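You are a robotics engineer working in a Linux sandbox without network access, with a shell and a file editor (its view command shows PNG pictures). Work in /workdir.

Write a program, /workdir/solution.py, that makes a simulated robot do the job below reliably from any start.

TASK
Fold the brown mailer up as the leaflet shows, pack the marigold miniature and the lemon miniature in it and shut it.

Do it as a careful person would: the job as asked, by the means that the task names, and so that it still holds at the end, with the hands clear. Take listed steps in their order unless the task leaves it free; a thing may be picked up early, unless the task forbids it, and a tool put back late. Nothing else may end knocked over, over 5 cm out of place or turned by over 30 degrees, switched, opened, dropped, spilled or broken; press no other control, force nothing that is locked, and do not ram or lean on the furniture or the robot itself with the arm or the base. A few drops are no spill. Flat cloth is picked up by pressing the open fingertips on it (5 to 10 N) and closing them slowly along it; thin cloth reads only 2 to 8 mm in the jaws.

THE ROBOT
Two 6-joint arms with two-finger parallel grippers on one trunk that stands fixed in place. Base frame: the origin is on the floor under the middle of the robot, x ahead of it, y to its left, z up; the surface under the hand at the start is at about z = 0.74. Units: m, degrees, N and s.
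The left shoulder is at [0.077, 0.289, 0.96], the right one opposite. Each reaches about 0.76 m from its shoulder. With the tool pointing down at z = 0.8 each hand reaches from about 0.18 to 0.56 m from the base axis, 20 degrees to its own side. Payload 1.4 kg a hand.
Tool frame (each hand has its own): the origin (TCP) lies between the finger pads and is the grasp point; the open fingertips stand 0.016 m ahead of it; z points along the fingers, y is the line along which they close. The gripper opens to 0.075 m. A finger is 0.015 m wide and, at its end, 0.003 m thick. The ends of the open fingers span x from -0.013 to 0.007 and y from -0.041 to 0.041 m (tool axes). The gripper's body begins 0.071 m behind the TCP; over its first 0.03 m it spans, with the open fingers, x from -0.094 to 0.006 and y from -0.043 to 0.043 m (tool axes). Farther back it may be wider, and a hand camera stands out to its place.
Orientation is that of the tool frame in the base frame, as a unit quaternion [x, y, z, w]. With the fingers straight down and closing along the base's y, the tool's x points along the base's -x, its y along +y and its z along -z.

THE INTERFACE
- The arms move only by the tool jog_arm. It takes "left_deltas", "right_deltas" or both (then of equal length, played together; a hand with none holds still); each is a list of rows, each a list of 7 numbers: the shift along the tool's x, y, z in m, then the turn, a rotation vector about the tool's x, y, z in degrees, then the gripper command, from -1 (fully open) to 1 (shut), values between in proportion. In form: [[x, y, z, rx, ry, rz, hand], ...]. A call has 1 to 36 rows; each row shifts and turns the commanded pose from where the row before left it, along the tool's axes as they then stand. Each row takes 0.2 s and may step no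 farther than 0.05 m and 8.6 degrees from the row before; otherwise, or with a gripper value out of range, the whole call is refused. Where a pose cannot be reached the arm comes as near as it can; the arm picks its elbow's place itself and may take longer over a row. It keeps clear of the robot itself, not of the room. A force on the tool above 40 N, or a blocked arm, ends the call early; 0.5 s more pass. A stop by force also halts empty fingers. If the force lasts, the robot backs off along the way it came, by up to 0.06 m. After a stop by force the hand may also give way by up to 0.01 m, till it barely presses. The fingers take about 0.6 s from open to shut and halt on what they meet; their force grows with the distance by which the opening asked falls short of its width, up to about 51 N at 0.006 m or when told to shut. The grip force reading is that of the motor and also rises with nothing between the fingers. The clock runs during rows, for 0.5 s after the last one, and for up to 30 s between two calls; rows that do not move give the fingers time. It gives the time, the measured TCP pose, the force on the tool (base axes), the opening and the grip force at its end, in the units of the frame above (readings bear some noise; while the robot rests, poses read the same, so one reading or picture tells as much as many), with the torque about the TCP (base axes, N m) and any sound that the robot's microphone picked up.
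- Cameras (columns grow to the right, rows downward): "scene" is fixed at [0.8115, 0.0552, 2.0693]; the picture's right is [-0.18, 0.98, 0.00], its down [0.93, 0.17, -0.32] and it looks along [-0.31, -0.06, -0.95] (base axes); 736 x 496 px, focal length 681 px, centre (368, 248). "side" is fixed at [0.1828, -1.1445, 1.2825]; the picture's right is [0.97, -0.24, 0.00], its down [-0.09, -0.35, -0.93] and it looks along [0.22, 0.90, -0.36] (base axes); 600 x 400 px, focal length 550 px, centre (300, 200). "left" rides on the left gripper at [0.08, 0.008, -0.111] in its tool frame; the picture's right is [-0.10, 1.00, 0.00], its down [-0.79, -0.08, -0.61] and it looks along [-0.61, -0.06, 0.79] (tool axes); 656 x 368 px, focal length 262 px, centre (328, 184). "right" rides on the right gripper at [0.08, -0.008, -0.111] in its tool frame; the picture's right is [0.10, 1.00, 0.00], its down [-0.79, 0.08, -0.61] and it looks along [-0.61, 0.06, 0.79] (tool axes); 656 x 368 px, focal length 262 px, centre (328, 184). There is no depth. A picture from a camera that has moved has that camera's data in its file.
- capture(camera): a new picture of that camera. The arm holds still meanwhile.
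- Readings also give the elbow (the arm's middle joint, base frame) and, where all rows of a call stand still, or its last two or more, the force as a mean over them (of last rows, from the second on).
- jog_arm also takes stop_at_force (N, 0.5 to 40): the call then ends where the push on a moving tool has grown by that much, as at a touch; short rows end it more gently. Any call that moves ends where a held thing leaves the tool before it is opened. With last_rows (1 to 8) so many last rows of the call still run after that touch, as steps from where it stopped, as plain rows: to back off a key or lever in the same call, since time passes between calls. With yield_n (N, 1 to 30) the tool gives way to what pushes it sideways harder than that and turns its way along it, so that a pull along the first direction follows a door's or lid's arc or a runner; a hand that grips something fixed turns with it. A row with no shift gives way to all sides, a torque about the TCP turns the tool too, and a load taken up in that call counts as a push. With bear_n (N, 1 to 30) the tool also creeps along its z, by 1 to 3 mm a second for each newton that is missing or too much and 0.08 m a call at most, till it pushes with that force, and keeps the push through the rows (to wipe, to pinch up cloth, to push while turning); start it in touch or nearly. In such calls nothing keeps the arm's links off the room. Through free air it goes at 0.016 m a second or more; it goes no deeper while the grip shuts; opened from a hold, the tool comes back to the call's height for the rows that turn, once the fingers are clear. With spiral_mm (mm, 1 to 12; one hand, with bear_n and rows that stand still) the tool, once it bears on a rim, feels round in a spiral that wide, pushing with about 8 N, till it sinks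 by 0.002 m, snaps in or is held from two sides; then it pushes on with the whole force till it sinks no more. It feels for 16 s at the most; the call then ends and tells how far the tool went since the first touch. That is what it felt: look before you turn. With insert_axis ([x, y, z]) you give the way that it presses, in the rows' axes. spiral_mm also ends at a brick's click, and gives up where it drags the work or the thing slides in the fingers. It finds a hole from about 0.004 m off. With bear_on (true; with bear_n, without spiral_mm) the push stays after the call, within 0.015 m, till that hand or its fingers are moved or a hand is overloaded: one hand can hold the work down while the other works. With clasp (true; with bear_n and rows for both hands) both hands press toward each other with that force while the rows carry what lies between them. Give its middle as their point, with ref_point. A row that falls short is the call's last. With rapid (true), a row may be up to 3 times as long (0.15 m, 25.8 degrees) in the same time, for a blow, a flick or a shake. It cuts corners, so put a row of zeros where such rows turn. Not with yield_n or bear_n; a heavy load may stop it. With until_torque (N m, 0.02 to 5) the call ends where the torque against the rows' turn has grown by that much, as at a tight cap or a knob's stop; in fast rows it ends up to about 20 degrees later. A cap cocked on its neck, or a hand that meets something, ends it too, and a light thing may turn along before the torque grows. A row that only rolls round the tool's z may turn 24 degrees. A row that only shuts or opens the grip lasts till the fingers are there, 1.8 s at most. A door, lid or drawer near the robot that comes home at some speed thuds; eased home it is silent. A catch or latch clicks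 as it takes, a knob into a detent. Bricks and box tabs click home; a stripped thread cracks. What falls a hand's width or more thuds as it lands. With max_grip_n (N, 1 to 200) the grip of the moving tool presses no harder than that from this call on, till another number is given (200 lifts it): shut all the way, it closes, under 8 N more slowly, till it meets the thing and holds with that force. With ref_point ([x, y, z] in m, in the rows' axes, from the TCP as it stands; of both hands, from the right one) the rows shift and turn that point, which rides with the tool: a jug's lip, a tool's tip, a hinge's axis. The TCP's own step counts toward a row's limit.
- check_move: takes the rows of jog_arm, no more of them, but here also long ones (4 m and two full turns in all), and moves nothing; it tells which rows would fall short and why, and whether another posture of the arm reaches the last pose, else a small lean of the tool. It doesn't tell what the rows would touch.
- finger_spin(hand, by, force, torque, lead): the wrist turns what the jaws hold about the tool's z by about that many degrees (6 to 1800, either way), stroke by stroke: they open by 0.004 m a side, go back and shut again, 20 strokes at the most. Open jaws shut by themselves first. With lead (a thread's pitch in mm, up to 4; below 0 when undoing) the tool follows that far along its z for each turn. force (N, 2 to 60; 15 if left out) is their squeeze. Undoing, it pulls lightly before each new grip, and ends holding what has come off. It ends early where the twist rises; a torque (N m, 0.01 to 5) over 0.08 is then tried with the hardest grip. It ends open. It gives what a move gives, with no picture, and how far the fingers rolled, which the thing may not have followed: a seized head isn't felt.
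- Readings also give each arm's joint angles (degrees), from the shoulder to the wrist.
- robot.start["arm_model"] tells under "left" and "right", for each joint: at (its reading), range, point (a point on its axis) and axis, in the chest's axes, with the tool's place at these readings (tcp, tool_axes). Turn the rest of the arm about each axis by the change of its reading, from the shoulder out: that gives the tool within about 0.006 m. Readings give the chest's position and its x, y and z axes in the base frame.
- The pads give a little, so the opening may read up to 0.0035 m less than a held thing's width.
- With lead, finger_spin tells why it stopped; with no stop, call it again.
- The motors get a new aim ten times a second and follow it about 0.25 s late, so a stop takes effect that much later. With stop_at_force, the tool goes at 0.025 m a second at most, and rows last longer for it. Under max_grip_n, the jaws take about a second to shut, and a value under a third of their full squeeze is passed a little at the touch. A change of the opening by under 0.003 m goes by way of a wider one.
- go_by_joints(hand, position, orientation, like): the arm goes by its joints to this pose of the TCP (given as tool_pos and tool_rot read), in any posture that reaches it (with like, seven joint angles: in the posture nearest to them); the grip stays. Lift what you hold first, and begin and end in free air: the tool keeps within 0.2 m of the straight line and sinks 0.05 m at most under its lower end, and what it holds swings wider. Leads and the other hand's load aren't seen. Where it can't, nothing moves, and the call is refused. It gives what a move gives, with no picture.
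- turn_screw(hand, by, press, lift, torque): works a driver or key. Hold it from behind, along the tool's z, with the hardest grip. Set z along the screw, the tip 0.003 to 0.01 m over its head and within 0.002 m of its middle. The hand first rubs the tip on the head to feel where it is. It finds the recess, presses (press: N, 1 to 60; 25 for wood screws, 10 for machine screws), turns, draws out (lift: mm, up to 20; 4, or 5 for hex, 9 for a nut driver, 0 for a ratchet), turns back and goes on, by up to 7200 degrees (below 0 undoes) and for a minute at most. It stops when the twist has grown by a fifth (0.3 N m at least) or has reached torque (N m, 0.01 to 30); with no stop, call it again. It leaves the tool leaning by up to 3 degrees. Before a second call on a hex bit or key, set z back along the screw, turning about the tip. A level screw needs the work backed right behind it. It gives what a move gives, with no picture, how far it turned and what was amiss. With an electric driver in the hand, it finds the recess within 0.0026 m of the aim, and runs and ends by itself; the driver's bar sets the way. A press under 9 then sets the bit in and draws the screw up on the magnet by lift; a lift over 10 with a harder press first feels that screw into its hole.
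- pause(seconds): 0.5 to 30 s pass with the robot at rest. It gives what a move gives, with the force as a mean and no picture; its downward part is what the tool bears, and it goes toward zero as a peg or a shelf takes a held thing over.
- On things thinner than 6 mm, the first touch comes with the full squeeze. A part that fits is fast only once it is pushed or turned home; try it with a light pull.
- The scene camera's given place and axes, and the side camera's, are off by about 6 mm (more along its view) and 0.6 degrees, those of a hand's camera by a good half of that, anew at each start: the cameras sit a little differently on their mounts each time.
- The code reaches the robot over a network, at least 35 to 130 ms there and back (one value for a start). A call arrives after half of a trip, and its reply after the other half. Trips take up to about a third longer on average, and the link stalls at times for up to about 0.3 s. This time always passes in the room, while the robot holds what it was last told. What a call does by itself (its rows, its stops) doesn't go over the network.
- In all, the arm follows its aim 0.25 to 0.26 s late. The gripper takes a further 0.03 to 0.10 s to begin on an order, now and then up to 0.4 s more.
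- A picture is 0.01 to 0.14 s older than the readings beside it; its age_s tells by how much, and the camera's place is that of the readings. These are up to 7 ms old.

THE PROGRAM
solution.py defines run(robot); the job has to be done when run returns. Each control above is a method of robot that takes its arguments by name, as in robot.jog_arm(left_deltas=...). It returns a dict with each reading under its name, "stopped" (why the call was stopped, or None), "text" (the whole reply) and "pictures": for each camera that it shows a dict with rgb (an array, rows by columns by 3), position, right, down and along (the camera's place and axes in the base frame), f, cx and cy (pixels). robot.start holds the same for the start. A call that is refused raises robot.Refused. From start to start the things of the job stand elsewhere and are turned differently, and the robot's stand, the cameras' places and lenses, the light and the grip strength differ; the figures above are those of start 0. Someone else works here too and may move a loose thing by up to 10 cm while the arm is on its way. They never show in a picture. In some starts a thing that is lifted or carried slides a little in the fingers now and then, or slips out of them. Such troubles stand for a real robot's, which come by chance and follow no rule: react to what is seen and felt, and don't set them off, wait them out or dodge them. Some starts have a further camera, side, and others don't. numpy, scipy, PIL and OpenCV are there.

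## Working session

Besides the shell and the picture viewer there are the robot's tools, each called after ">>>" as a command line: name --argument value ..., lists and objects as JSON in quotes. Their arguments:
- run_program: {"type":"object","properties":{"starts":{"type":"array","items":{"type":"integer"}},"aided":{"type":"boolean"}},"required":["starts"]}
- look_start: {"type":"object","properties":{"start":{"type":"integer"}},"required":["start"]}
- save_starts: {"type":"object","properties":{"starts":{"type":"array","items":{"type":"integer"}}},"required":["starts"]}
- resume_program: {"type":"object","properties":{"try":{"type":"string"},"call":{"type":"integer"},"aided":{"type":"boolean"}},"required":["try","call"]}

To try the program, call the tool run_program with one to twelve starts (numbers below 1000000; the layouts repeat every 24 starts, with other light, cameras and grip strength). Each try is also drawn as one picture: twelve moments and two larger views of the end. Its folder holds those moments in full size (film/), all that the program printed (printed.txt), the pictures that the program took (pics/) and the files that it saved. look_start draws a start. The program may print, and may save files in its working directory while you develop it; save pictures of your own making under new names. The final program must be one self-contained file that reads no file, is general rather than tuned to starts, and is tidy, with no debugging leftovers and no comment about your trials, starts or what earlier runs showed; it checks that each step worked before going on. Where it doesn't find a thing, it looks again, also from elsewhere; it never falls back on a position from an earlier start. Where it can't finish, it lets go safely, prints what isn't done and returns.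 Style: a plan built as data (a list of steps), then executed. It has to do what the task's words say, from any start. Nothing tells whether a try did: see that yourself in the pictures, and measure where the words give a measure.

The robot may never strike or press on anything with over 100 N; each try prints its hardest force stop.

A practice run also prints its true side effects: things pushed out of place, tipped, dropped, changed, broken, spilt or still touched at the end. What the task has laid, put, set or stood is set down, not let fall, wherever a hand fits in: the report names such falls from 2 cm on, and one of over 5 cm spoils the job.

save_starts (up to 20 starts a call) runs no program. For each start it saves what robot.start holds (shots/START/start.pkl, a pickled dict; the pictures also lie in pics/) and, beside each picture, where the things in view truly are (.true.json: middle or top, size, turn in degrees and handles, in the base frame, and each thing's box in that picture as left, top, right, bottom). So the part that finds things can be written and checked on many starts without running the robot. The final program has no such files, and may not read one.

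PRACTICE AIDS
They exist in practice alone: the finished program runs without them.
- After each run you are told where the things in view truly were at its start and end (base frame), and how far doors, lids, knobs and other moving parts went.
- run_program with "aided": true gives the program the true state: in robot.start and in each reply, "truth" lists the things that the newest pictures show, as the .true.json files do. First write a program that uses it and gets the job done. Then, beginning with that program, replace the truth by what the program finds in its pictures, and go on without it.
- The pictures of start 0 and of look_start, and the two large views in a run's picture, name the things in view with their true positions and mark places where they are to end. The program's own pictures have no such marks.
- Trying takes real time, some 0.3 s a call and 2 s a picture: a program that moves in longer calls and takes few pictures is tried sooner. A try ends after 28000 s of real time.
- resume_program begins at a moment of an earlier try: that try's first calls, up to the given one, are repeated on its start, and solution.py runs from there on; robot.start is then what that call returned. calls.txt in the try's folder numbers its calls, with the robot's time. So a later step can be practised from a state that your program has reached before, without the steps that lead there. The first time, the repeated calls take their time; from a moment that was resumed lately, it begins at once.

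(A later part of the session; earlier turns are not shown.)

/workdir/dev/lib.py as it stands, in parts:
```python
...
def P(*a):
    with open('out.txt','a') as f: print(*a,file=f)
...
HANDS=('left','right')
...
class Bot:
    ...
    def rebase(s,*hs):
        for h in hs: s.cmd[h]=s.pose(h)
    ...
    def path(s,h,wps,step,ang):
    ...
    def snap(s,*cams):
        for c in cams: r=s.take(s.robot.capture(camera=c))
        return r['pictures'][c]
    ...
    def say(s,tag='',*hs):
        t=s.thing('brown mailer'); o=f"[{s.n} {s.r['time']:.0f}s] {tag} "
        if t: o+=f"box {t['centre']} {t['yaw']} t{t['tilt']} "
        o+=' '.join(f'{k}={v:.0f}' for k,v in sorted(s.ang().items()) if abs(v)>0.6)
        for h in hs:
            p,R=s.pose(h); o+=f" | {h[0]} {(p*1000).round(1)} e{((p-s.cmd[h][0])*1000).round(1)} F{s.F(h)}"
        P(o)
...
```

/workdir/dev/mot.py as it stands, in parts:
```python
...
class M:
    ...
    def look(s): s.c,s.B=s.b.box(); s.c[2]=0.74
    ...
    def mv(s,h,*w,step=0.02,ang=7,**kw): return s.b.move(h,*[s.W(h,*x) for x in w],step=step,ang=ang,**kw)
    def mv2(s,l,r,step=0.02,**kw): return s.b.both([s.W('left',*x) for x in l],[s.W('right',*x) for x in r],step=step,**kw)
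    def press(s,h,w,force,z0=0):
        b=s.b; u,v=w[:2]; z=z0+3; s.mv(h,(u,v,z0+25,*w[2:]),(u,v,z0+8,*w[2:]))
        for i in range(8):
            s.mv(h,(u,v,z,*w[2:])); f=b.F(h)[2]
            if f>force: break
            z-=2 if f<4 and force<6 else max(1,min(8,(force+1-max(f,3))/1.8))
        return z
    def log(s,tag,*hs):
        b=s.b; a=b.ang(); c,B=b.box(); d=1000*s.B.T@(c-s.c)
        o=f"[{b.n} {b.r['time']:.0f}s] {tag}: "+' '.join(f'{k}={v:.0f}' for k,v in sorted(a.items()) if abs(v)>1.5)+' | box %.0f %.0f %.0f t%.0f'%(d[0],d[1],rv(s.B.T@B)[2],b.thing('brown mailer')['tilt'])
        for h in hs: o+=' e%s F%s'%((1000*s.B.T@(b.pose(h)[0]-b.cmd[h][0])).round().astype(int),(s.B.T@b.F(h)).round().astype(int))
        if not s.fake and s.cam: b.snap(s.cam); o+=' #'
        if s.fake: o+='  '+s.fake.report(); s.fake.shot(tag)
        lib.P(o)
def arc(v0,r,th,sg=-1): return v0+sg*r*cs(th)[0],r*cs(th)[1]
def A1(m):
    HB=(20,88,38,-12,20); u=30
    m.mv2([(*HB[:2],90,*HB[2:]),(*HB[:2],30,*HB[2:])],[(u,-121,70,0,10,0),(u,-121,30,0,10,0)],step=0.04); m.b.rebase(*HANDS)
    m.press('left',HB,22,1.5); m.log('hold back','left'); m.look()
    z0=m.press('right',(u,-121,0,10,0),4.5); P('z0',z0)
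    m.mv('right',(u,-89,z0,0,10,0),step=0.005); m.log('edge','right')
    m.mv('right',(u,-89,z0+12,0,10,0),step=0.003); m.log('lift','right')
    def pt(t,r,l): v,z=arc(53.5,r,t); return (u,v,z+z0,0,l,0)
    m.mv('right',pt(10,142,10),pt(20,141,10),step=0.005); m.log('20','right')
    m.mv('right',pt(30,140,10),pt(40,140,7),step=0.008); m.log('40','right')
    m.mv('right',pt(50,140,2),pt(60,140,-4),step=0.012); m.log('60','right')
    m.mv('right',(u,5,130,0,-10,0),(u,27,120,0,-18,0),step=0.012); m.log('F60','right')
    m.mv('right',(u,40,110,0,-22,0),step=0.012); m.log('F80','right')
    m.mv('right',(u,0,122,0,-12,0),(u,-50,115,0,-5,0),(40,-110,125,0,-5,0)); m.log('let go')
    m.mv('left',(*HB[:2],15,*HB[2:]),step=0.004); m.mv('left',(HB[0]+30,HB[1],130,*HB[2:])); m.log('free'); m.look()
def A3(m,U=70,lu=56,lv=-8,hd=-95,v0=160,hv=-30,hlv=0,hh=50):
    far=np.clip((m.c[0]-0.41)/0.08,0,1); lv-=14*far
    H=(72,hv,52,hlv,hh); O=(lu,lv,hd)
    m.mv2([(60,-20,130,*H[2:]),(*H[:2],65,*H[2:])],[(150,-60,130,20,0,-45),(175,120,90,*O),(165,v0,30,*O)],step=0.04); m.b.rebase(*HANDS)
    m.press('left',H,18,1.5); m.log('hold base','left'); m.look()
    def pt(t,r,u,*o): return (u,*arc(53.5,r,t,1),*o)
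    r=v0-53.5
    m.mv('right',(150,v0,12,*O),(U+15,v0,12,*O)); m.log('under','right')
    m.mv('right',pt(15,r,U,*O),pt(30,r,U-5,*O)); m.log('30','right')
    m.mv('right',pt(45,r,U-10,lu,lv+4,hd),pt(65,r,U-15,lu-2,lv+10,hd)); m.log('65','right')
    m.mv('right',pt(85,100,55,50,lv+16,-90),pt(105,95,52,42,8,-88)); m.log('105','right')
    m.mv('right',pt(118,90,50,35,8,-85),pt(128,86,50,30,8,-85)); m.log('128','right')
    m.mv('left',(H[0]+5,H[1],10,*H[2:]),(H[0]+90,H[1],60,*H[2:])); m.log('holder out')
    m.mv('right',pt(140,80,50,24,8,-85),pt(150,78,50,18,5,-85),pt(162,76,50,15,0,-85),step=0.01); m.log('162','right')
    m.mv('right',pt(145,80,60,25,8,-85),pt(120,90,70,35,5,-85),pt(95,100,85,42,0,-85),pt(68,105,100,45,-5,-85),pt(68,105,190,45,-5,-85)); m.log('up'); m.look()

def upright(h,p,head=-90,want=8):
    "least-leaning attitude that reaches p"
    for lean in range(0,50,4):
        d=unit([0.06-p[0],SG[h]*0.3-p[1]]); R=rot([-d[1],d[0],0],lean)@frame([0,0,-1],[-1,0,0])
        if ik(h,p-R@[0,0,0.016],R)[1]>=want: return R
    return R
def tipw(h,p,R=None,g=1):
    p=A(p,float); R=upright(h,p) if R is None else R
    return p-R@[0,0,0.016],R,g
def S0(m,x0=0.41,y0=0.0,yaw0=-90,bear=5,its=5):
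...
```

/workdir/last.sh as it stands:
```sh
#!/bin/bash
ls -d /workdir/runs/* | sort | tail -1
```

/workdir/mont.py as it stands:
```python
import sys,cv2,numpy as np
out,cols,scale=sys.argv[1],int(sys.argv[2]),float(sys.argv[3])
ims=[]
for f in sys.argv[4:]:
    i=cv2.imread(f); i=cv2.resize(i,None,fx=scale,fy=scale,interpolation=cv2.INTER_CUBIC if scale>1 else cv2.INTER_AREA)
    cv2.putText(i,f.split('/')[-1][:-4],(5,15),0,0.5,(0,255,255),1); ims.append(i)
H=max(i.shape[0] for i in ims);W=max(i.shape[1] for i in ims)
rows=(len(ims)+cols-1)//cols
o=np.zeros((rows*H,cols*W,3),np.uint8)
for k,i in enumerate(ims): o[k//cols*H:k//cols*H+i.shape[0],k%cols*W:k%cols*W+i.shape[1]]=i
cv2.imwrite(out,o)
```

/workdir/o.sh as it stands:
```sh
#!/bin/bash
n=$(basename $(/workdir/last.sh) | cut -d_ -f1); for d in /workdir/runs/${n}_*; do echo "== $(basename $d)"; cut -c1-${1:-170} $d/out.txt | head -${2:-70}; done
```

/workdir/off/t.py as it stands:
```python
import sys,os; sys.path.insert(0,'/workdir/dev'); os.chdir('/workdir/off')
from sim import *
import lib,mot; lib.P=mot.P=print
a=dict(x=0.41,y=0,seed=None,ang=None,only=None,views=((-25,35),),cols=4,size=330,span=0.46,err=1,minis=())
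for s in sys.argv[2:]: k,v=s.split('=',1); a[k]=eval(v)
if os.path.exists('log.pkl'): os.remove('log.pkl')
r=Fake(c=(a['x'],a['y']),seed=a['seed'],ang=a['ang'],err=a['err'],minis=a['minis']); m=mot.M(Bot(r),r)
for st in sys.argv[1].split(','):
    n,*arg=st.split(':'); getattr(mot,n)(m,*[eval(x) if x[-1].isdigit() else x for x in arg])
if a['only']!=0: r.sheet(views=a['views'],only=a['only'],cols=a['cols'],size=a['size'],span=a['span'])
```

```bash
cd /workdir; python - <<'E'
s=open('dev/mot.py').read()
i=s.index('def A1'); j=s.index('def upright')
s=s[:i]+'''def A1(m):
    HB=(20,88,44,0,30); u=40
    m.mv2([(*HB[:2],90,*HB[2:]),(*HB[:2],30,*HB[2:])],[(u,-121,70,0,10,0),(u,-121,30,0,10,0)],step=0.04); m.b.rebase(*HANDS)
    m.press('left',HB,22,1.5); m.log('hold back','left'); m.look()
    z0=m.press('right',(u,-121,0,10,0),4.5); P('z0',z0)
    m.mv('right',(u,-89,z0,0,10,0),step=0.005); m.log('edge','right')
    m.mv('right',(u,-89,z0+12,0,10,0),step=0.003); m.log('lift','right')
    def pt(t,r,l,k): v,z=arc(53.5,r,t); return (u,v,z+z0,k,l,0)
    m.mv('right',pt(10,142,10,0),pt(20,141,10,3),step=0.005); m.log('20','right')
    m.mv('right',pt(30,140,10,6),pt(40,140,7,10),step=0.008); m.log('40','right')
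    m.mv('right',pt(50,140,2,13),pt(60,140,-4,15),pt(70,141,-8,15),step=0.012); m.log('70','right')
    m.mv('right',(u,25,134,15,-14,0),(u,42,122,15,-20,0),step=0.012); m.log('F60','right')
    m.mv('right',(u,52,113,15,-22,0),step=0.012); m.log('F80','right')
    m.mv('right',(u,10,125,15,-12,0),(u,-45,125,10,-5,0),(50,-110,130,0,-5,0)); m.log('let go')
    m.mv('left',(*HB[:2],15,*HB[2:]),step=0.004); m.mv('left',(HB[0]+30,HB[1],150,*HB[2:])); m.log('free'); m.look()
HS=(172,5,38,0,-45)
def A3(m,U=70,lu=56,lv=-8,hd=-95,v0=160):
    far=np.clip((m.c[0]-0.41)/0.08,0,1); lv-=14*far
    H=(55,-15,42,-10,10); O=(lu,lv,hd)
    m.mv2([(55,0,150,*H[2:]),(*H[:2],70,*H[2:])],[(150,-60,150,20,0,-45),(185,120,100,*O),(165,v0,30,*O)],step=0.04); m.b.rebase(*HANDS)
    m.press('left',H,18,1.5); m.log('hold base','left'); m.look()
    def pt(t,r,u,*o): return (u,*arc(53.5,r,t,1),*o)
    r=v0-53.5
    m.mv('right',(150,v0,12,*O),(U+15,v0,12,*O)); m.log('under','right')
    m.mv('right',pt(15,r,U,*O),pt(30,r,U-5,*O)); m.log('30','right')
    m.mv('right',pt(45,r,U-10,lu,lv+4,hd),pt(65,r,U-15,lu-2,lv+10,hd),pt(90,100,55,50,lv+16,-90)); m.log('90','right')
    m.mv('right',pt(65,r,55,lu-2,lv+10,hd),pt(35,r,50,lu,lv+4,hd)); m.log('wait','right')
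    m.mv('left',(*H[:2],12,*H[2:]),step=0.005); m.mv('left',(100,-10,40,*H[2:]),(*HS[:2],30,*HS[2:])); m.b.rebase('left')
    m.press('left',HS,20,1.5); m.log('hold flap','left'); m.look()
    m.mv('right',pt(60,r,45,lu-2,lv+10,hd),pt(85,100,40,50,lv+16,-90),pt(105,95,35,42,8,-88)); m.log('105','right')
    m.mv('right',pt(122,88,30,32,8,-85),pt(140,82,30,24,8,-85)); m.log('140','right')
    m.mv('right',pt(150,78,30,18,5,-85),pt(165,76,30,15,0,-85),step=0.01); m.log('165','right')
    m.mv('right',pt(145,80,40,25,8,-85),pt(120,90,50,35,5,-85),pt(95,100,70,42,0,-85),pt(68,105,100,45,-5,-85),pt(68,105,190,45,-5,-85)); m.log('up'); m.look()
def A4(m,deep=9):
    u=15; O=(5,-10,0)
    m.mv('right',(190,0,120,30,0,-45),(120,-110,90,10,-5,-10),(u,-115,60,*O),(u,-115,25,*O),step=0.04); m.b.rebase('right')
    m.mv('right',(u,-105,15,*O),(u,-74,24,*O),(u,-46,34,*O),step=0.012); m.log('F90','right')
    m.mv('right',(u,-28,33,*O),(u,-17,23,*O),step=0.01); m.log('F145','right')
    m.mv('right',(u,-13,deep,*O),step=0.005); m.log('F168','right')
    m.mv('right',(u,-20,28,*O),(u,-45,42,*O),(u,-80,45,*O),(u,-85,80,*O)); m.log('up')

'''+s[j:]
open('dev/mot.py','w').write(s)
E
python off/t.py A3,A4 "ang={'B':28,'F':35}" only=0 2>&1 | cut -c1-190
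cat > solution.py <<'E'
import sys; sys.path.insert(0,'/workdir/dev')
from mot import *
@guard
def run(robot):
    b=Bot(robot,('020_start3',51)); b.snap('scene'); m=M(b); b.say('start')
    A1(m); m.cam='side'; A3(m); A4(m)
E
```

```text
[4 8s] hold base: B=25 F=34 | box 1 -2 0 t0 e[2 2 8] F[-9 -7 21]  l.f:base=25 | gap120 lim(15, 'l', -9, 3, 103, 73, 90, -9)
[5 9s] under: B=30 F=35 | box 1 1 0 t0 e[ 4  0 -1] F[ 3  7 -1]  l.f:base=23 r.f:rw=3 | gap120 lim(16, 'r')
[6 10s] 30: B=50 F=35 L=4 rw=8 | box -3 8 5 t1 e[ 6  2 -4] F[ 3  8 -2]  l.f:base=15 r.f:rw=3 | gap120 lim(28, 'r')
[7 12s] 90: B=94 F=35 L=6 rw=16 | box -2 6 3 t0 e[3 6 0] F[ 1  6 -1]  l.f:base=15 r.f:rw=3 r.f:L=3 | gap120 lim(34, 'r')
[8 14s] wait: B=58 F=35 L=2 rw=18 | box -1 6 3 t0 e[-1 -1  1] F[ 1 -5  2]  l.f:base=8 r.f:L=2 r.f:rw=1 r.slab:rw=1 | gap118 lim(30, 'r')
[17 23s] hold flap: B=52 F=35 rw=18 | box -4 -3 1 t1 e[ 6  1 16] F[-4 -1 20]  l.f:base=7 r.slab:rw=1 r.f:rw=0 l.f:li=19 | gap120 lim(44, 'l')
[18 25s] 105: B=103 F=35 L=5 lbe=-2 lo=2 rw=16 | box 0 -3 -1 t3 e[5 5 0] F[2 9 1]  r.f:rw=1 l.f:li=19 r.f:L=3 | gap120 lim(31, 'r')
[19 27s] 140: B=136 F=35 L=5 rw=16 | box 0 -4 -1 t0 e[-1  2  4] F[1 1 3]  r.f:L=3 l.f:li=18 | gap120 lim(39, 'r')
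[20 28s] 165: B=151 F=27 L=29 lbe=-4 rbe=-4 rw=15 | box 0 -4 -1 t0 e[-1 -1  8] F[ 1  3 10]  r.f:L=9 l.f:li=17 | gap120 lim(40, 'r')
[21 32s] up: B=80 F=35 L=13 rw=16 | box 0 -4 -2 t0  r.f:L=6 l.f:li=17 | gap120 lim(33, 'r')
[23 37s] F90: B=80 F=88 L=13 rw=16 | box 0 5 2 t0 e[-5 -9 -2] F[ 2 -6  0]  l.f:li=16 r.f:F=8 | gap106 lim(33, 'r')
[24 39s] F145: B=80 F=132 L=13 rw=16 | box 0 8 3 t0 e[ -5 -11   0] F[ 1 -6  5]  r.f:F=6 l.f:li=16 | gap89 lim(54, 'r')
[25 40s] F168: B=80 F=151 L=13 lfe=-4 rfe=-4 rw=16 | box 0 8 3 t0 e[-5 -9  7] F[ 2 -8 15]  r.f:F=16 l.f:li=16 | gap85 lim(55, 'r')
[26 42s] up: B=80 F=80 L=13 rw=16 | box 0 11 3 t0  r.f:F=16 l.f:li=16 | gap85 lim(49, 'r')
```

>>> resume_program --try "020_start3" --call 51 --aided true

```text
start 3: the program ran to its end; ended at 138 s after 37 calls; force stops 0; side effects: mailer is still touched; picture: runs/025_start3/film.png
truly, at the start (base frame, m): brown mailer middle [0.482, -0.013, 0.741], turned 46.0 degrees; marigold miniature middle [0.438, 0.36, 0.748], turned -165.0 degrees; brown mailer inside top [0.479, -0.011, 0.742], turned 46.0 degrees; lemon miniature middle [0.501, -0.237, 0.748], turned -95.0 degrees; brown mailer tuck flap middle [0.312, 0.15, 0.741], turned to -0.0 degrees (shut 90.0, open 0.0); brown mailer lid middle [0.367, 0.097, 0.741], turned to -0.0 degrees (shut 90.0, open 0.0); brown mailer left lid wing middle [0.295, 0.025, 0.741], turned to 0.0 degrees (shut 90.0, open 0.0); brown mailer right lid wing middle [0.437, 0.173, 0.741], turned to 0.0 degrees (shut 90.0, open 0.0); brown mailer back wall middle [0.424, 0.043, 0.741], turned to -0.0 degrees (shut 90.0, open 0.0); brown mailer left back ear middle [0.348, -0.039, 0.741], turned to 0.0 degrees (shut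 90.0, open 0.0); brown mailer right back ear middle [0.503, 0.122, 0.741], turned to 0.0 degrees (shut 90.0, open 0.0); brown mailer left outer wall middle [0.401, -0.098, 0.741], turned to -0.0 degrees (shut 90.0, open 0.0); brown mailer right outer wall middle [0.564, 0.072, 0.741], turned to -0.0 degrees (shut 90.0, open 0.0); brown mailer left wall top middle [0.38, -0.12, 0.741], turned to 0.0 degrees (shut 90.0, open 0.0); brown mailer right wall top middle [0.584, 0.093, 0.741], turned to 0.0 degrees (shut 90.0, open 0.0); brown mailer left inner wall middle [0.36, -0.14, 0.741], turned to 0.0 degrees (shut 90.0, open 0.0)
truly, at the end (base frame, m): brown mailer middle [0.42, -0.012, 0.741], turned -89.0 degrees; marigold miniature middle [0.438, 0.36, 0.748], turned -165.0 degrees; brown mailer inside top [0.424, -0.012, 0.742], turned -89.0 degrees; lemon miniature middle [0.502, -0.24, 0.748], turned -92.0 degrees; brown mailer left outer wall middle [0.418, 0.106, 0.741], turned to 0.0 degrees (shut 90.0, open 0.0); brown mailer left front ear middle [0.339, 0.098, 0.741], turned to 0.4 degrees (shut 90.0, open 0.0); brown mailer left wall top middle [0.417, 0.135, 0.741], turned to 0.0 degrees (shut 90.0, open 0.0); brown mailer right lid wing middle [0.584, -0.111, 0.741], turned to 0.6 degrees (shut 90.0, open 0.0); brown mailer right back ear middle [0.501, -0.122, 0.741], turned to 0.6 degrees (shut 90.0, open 0.0); brown mailer front wall middle [0.34, -0.013, 0.741], turned to 0.2 degrees (shut 90.0, open 0.0); brown mailer left back ear middle [0.497, 0.101, 0.741], turned to 0.4 degrees (shut 90.0, open 0.0); brown mailer left inner wall middle [0.417, 0.164, 0.741], turned to 0.0 degrees (shut 90.0, open 0.0); brown mailer back wall middle [0.501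, -0.01, 0.741], turned to -0.0 degrees (shut 90.0, open 0.0); brown mailer right inner wall middle [0.423, -0.188, 0.742], turned to 0.1 degrees (shut 90.0, open 0.0); brown mailer right wall top middle [0.423, -0.159, 0.741], turned to 0.2 degrees (shut 90.0, open 0.0); brown mailer right outer wall middle [0.422, -0.13, 0.741], turned to 0.3 degrees (shut 90.0, open 0.0)
truly, parts that move: brown mailer tuck flap turns from 90 (shut) to 0 (open) degrees: -0 at the start, -0 to -0 on the way, 0 at the end; brown mailer lid turns from 90 (shut) to 0 (open) degrees: -0 at the start, -0 to -0 on the way, -0 at the end; brown mailer left lid wing turns from 90 (shut) to 0 (open) degrees: 0 at the start, 0 to 0.3 on the way, 0.3 at the end; brown mailer right lid wing turns from 90 (shut) to 0 (open) degrees: 0 at the start, 0 to 0.6 on the way, 0.6 at the end; brown mailer back wall turns from 90 (shut) to 0 (open) degrees: -0 at the start, -0 to 0.1 on the way, -0 at the end; brown mailer left back ear turns from 90 (shut) to 0 (open) degrees: 0 at the start, 0 to 0.4 on the way, 0.4 at the end; brown mailer right back ear turns from 90 (shut) to 0 (open) degrees: 0 at the start, 0 to 0.6 on the way, 0.6 at the end; brown mailer left outer wall turns from 90 (shut) to 0 (open) degrees: -0 at the start, -0 to 0.1 on the way, 0 at the end
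```

```bash
cd /workdir; ./o.sh; d=$(./last.sh); python mont.py v/a.jpg 4 0.55 $(ls $d/pics/*side.png | tail -14 | head -14)
```

```text
== 025_start3
[52 94s] start box [0.41, -0.001, 0.741] -89.0 t0 
   >> ['right hand out of reach, approached as far as the arm can: row 8 (row 8: the arm would meet the other arm; short by 0.007 m and 5.0 degrees)']
   >> ['left hand out of reach, approached as far as the arm can: row 1 (row 1: the arm would meet the other arm; short by 0.004 m and 4.0 degrees)']
   >> ['left hand out of reach, approached as far as the arm can: row 1 (row 1: the arm would meet the other arm; short by 0.009 m and 7.0 degrees)']
   >> ['left hand out of reach, approached as far as the arm can: row 1 (row 1: the arm would meet the other arm; short by 0.01 m and 7.0 degrees)']
   >> ['left hand out of reach, approached as far as the arm can: row 1 (row 1: the arm would meet the other arm; short by 0.01 m and 7.0 degrees)']
   >> ['left hand out of reach, approached as far as the arm can: row 1 (row 1: the arm would meet the other arm; short by 0.011 m and 7.0 degrees)']
   >> ['left hand out of reach, approached as far as the arm can: row 1 (row 1: the arm would meet the other arm; short by 0.011 m and 7.0 degrees)']
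   >> ['left hand out of reach, approached as far as the arm can: row 1 (row 1: the arm would meet the other arm; short by 0.012 m and 7.0 degrees)']
   >> ['left hand out of reach, approached as far as the arm can: row 1 (row 1: the arm would meet the other arm; short by 0.013 m and 7.0 degrees)']
   >> ['left hand out of reach, approached as far as the arm can: row 1 (row 1: the arm would meet the other arm; short by 0.014 m and 7.0 degrees)']
[62 104s] hold back:  | box 0 0 0 t0 e[0 0 0] F[ 3  5 -2]
   >> ['right hand out of reach, approached as far as the arm can: row 1 (row 1: the arm would meet the other arm; short by 0.01 m and 6.0 degrees)']
   >> ['right hand out of reach, approached as far as the arm can: row 1 (row 1: the arm would meet the other arm; short by 0.012 m and 6.0 degrees)']
   >> ['right hand out of reach, approached as far as the arm can: row 1 (row 1: the arm would meet the other arm; short by 0.013 m and 6.0 degrees)']
   >> ['right hand out of reach, approached as far as the arm can: row 1 (row 1: the arm would meet the other arm; short by 0.013 m and 6.0 degrees)']
   >> ['right hand out of reach, approached as far as the arm can: row 1 (row 1: the arm would meet the other arm; short by 0.013 m and 6.0 degrees)']
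   >> ['right hand out of reach, approached as far as the arm can: row 1 (row 1: the arm would meet the other arm; short by 0.013 m and 6.0 degrees)']
   >> ['right hand out of reach, approached as far as the arm can: row 1 (row 1: the arm would meet the other arm; short by 0.013 m and 6.0 degrees)']
   >> ['right hand out of reach, approached as far as the arm can: row 1 (row 1: the arm would meet the other arm; short by 0.014 m and 6.0 degrees)']
   >> ['right hand out of reach, approached as far as the arm can: row 1 (row 1: the arm would meet the other arm; short by 0.014 m and 6.0 degrees)']
z0 -13
   >> ['right hand out of reach, approached as far as the arm can: row 1 (row 1: the arm would meet the other arm; short by 0.004 m and 2.0 degrees)']
[72 112s] edge:  | box 0 0 0 t0 e[0 0 0] F[-1  2 -2]
   >> ['right hand out of reach, approached as far as the arm can: row 1 (row 1: the arm would meet the other arm; short by 0.003 m and 2.0 degrees)']
[73 113s] lift:  | box 0 0 0 t0 e[0 0 0] F[-2  2 -1]
   >> ['right hand out of reach, approached as far as the arm can: row 1 (row 1: the arm would meet the other arm; short by 0.005 m and 3.0 degrees)']
[74 114s] 20:  | box 0 0 0 t0 e[0 0 0] F[-1  3 -2]
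   >> ['right hand out of reach, approached as far as the arm can: row 1 (row 1: the arm would meet the other arm; short by 0.003 m and 6.0 degrees)']
[75 115s] 40:  | box 0 0 0 t0 e[0 0 0] F[-2  2 -2]
[76 117s] 70:  | box 0 0 0 t0 e[-1 -4 -1] F[ 1 -1 -2]
[77 119s] F60:  | box 0 0 0 t0 e[-1 -6 -1] F[-5  4  0]
[78 120s] F80:  | box 0 0 0 t0 e[-2 -4  3] F[ 0 -1  4]
   >> ['right hand out of reach, approached as far as the arm can: row 6 (row 6: the arm would meet the other arm; short by 0.014 m and 2.0 degrees)']
[79 122s] let go:  | box 0 0 0 t0
[81 128s] free:  | box 0 0 0 t0
[87 137s] hold base:  | box 11 10 0 t0 e[ 8  6 10] F[-7 -7 18] #
   UNREACHABLE right (np.float64(-1.7174676312147197), 1) [ 0.5809 -0.1724  0.7608] [-2. 94. 14. 64. 34.  7.]
HALT
```

View /workdir/v/a.jpg

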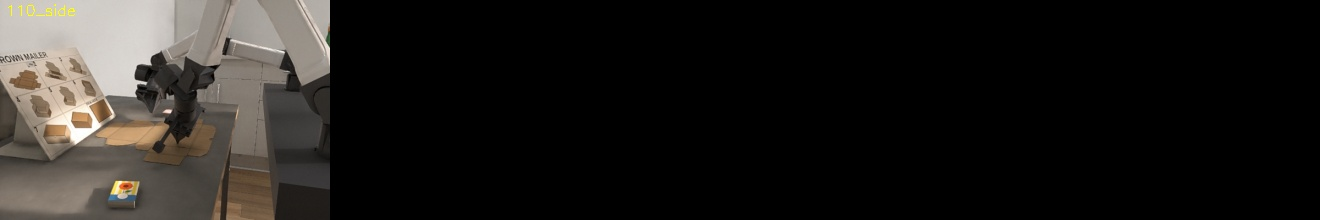

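```bash
cd /workdir; cat dev/lib.py
```

```text
import numpy as np, time, pickle, json, os
from scipy.spatial.transform import Rotation as Rot
np.set_printoptions(precision=4,suppress=True,linewidth=200)
A=np.array
def P(*a):
    with open('out.txt','a') as f: print(*a,file=f)
def loadlog(d):
    o=[]
    with open(d+'/log.pkl','rb') as f:
        while True:
            try: o.append(pickle.load(f))
            except EOFError: return o
HANDS=('left','right')
SG={'left':1,'right':-1}
LIM=A([[-148,173],[-88,118],[2,175],[-88,88],[2,178],[-118,118]],float)
def unit(v): v=A(v,float); return v/np.linalg.norm(v)
def rot(axis,deg): return Rot.from_rotvec(unit(axis)*np.radians(deg)).as_matrix()
def Rz(d): return rot([0,0,1],d)
def Ry(d): return rot([0,1,0],d)
def Rx(d): return rot([1,0,0],d)
def frame(z,x):
    z=unit(z); x=A(x,float); x=unit(x-z*(x@z)); return np.c_[x,np.cross(z,x),z]
def rv(R): return np.degrees(Rot.from_matrix(R).as_rotvec())
def fk(h,q,chain=False):
    s=SG[h]; R=Rz(-s*q[0]); p=A([0.06,s*0.3,0.96])+R@[0.02,0,0]; C=[p]
    R=R@Ry(q[1]); p=p+R@[0,0,0.264]; C.append(p)
    R=R@Ry(q[2]); p=p+R@[-0.06,0,0.245]; C.append(p)
    R=R@Ry(q[3]); p=p+R@[0,0,0.0733]; C.append(p)
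    R=R@Rx(-(q[4]-90)*s)@Rz(-s*q[5]); p=p+R@[0.044,0,0.167]
    return (p,R,C) if chain else (p,R)
def ik(h,p,R):
    "joint angles, and the least margin to a limit in degrees (below 0: out of reach)"
    s=SG[h]; w=A(p)-R@[0.044,0,0.167]-[0.06,s*0.3,0.96]
    az=np.degrees(np.arctan2(w[1],w[0])); Ra=Rz(-az)@R; z=Ra[:,2]
    t5=np.degrees(np.arcsin(-z[1])); ph=np.degrees(np.arctan2(z[0],z[2]))%360
    M=(Ry(ph)@Rx(t5)).T@Ra; t6=np.degrees(np.arctan2(M[1,0],M[0,0]))
    r=np.hypot(w[0],w[1])-0.02-0.0733*np.sin(np.radians(ph)); hh=w[2]-0.0733*np.cos(np.radians(ph))
    a,b=0.264,np.hypot(0.06,0.245); d=np.hypot(r,hh)
    c=(d*d-a*a-b*b)/(2*a*b); e=np.arccos(np.clip(c,-1,1))
    q2=np.degrees(np.arctan2(r,hh)-np.arctan2(b*np.sin(e),a+b*np.cos(e))); q3=np.degrees(e+np.arctan2(0.06,0.245))
    q=A([-s*az,q2,q3,ph-q2-q3,90-s*t5,-s*t6])
    m=min((q-LIM[:,0]).min(),(LIM[:,1]-q).min(),(a+b-d)*1000)
    return q,m
def interp(p0,R0,p1,R1,t):
    return p0+(p1-p0)*t, R0@Rot.from_rotvec(Rot.from_matrix(R0.T@R1).as_rotvec()*t).as_matrix()
PARTS={'front wall':'F','back wall':'B','lid':'L','tuck flap':'T','left front ear':'lfe','right front ear':'rfe','left back ear':'lbe','right back ear':'rbe','left outer wall':'lo','left wall top':'lt','left inner wall':'li','right outer wall':'ro','right wall top':'rt','right inner wall':'ri','left lid wing':'lw','right lid wing':'rw'}
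class Halt(Exception): pass
class Bot:
    def __init__(s,robot,state=None):
        s.robot=robot; s.r=dict(robot.start); s.n=0
        if 'left_tool_pos' not in s.r: s.r.update(robot.pause(seconds=0.5))
        s.cmd={h:s.pose(h) for h in HANDS}; s.g={h:(1-2*s.r[h+'_opening']/0.075) if s.r[h+'_opening']>0.002 else 1 for h in HANDS}
        s.g={h:float(np.clip(g,-1,1)) for h,g in s.g.items()}
        if state:
            run,n=state; e=[e for e in loadlog('/workdir/runs/'+run) if e['n']==n][0]; s.cmd=e['cmd']; s.n=n
            if 'g' in e: s.g=e['g']
    def pose(s,h): return A(s.r[h+'_tool_pos']),Rot.from_quat(s.r[h+'_tool_rot']).as_matrix()
    def rebase(s,*hs):
        for h in hs: s.cmd[h]=s.pose(h)
    def F(s,h): return A(s.r[h+'_ft_force'])
    def take(s,r):
        s.r.update(r); s.n+=1
        if r.get('stopped'): P('   STOP:',r['stopped'])
        e={k:v for k,v in r.items() if k not in('pictures','text')}; e['cmd']=dict(s.cmd); e['n']=s.n; e['g']=dict(s.g)
        with open('log.pkl','ab') as f: pickle.dump(e,f)
        extra=[l for l in r['text'].split('\n') if l and not l.startswith(('time','left_','right_','chest','truth','taken','stops so far')) and 'joints allow' not in l]
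        if extra: P('   >>',extra)
        return r
    def path(s,h,wps,step,ang):
        p,R=s.cmd[h]; g=s.g[h]; out=[]
        for w in wps:
            p1=A(w[0],float) if w[0] is not None else p; R1=w[1] if len(w)>1 and w[1] is not None else R
            if len(w)>2 and w[2] is not None: g=w[2]
            n=int(max(1,np.ceil(np.linalg.norm(p1-p)/step-1e-6),np.ceil(np.linalg.norm(rv(R.T@R1))/ang-1e-6)))
            for i in range(1,n+1): out.append((*interp(p,R,p1,R1,i/n),g))
            p,R=p1,R1
        return out
    def play(s,paths,**kw):
        n=max(len(v) for v in paths.values())
        paths={h:v+[v[-1]]*(n-len(v)) for h,v in paths.items()}
        for h,v in paths.items():
            m=min((ik(h,p,R)[1],i) for i,(p,R,g) in enumerate(v))
            if m[0]<0: P('   UNREACHABLE',h,m,v[m[1]][0],ik(h,*v[m[1]][:2])[0].round(0)); raise Halt
        for k in range(0,n,36):
            args={}
            for h,v in paths.items():
                p,R=s.cmd[h]; rows=[]
                for p1,R1,g in v[k:k+36]:
                    rows.append([float(x) for x in (*R.T@(p1-p),*rv(R.T@R1),g)]); p,R=p1,R1
                args[h+'_deltas']=rows; s.cmd[h]=(p,R); s.g[h]=g
            r=s.take(s.robot.jog_arm(**args,**kw))
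            if r['stopped'] or 'out of reach' in r['text']:
                for h in paths: s.cmd[h]=s.pose(h)
                break
        return r
    def move(s,h,*wps,step=0.03,ang=7,**kw): return s.play({h:s.path(h,wps,step,ang)},**kw)
    def go(s,h,p=None,R=None,g=None,**kw): return s.move(h,(p,R,g),**kw)
    def both(s,l,r,step=0.03,ang=7,**kw): return s.play({'left':s.path('left',l,step,ang),'right':s.path('right',r,step,ang)},**kw)
    def by(s,h,d,**kw): return s.go(h,s.cmd[h][0]+A(d),**kw)
    def snap(s,*cams):
        for c in cams: r=s.take(s.robot.capture(camera=c))
        return r['pictures'][c]
    def thing(s,name):
        for t in s.r.get('truth',[]):
            if t['name']==name: return t
    def box(s):
        t=s.thing('brown mailer'); return A(t['centre']),Rz(t['yaw'])
    def ang(s):
        return {PARTS[t['name'][13:]]:t['now'] for t in s.r.get('truth',[]) if 'now' in t}
    def say(s,tag='',*hs):
        t=s.thing('brown mailer'); o=f"[{s.n} {s.r['time']:.0f}s] {tag} "
        if t: o+=f"box {t['centre']} {t['yaw']} t{t['tilt']} "
        o+=' '.join(f'{k}={v:.0f}' for k,v in sorted(s.ang().items()) if abs(v)>0.6)
        for h in hs:
            p,R=s.pose(h); o+=f" | {h[0]} {(p*1000).round(1)} e{((p-s.cmd[h][0])*1000).round(1)} F{s.F(h)}"
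        P(o)
D=frame([0,0,-1],[-1,0,0])
def touch(b,h,p,R,g=None,force=6,start=0.012,depth=0.012,step=0.002):
    "lower the TCP toward p until the upward force passes force"
    p=A(p,float); b.move(h,(p+[0,0,start+0.015],R,g),(p+[0,0,start],))
    z=start-0.005
    while z>-depth:
        b.go(h,p+[0,0,z]); f=b.F(h)[2]
        if f>force: break
        z-=step if f<4 else max(0.001,(force+0.5-f)/1800)
    return z

def resync(b,h,p,R):
    b.take(b.robot.go_by_joints(hand=h,position=[float(x) for x in p],orientation=[float(x) for x in Rot.from_matrix(R).as_quat()])); b.cmd[h]=(A(p,float),R)
def variant(): return int(os.getcwd().split('start')[-1])//24

def guard(f):
    def run(robot):
        try: f(robot)
        except Halt: P('HALT')
        except robot.Refused as e: P('REFUSED',str(e)[:300])
    return run
```

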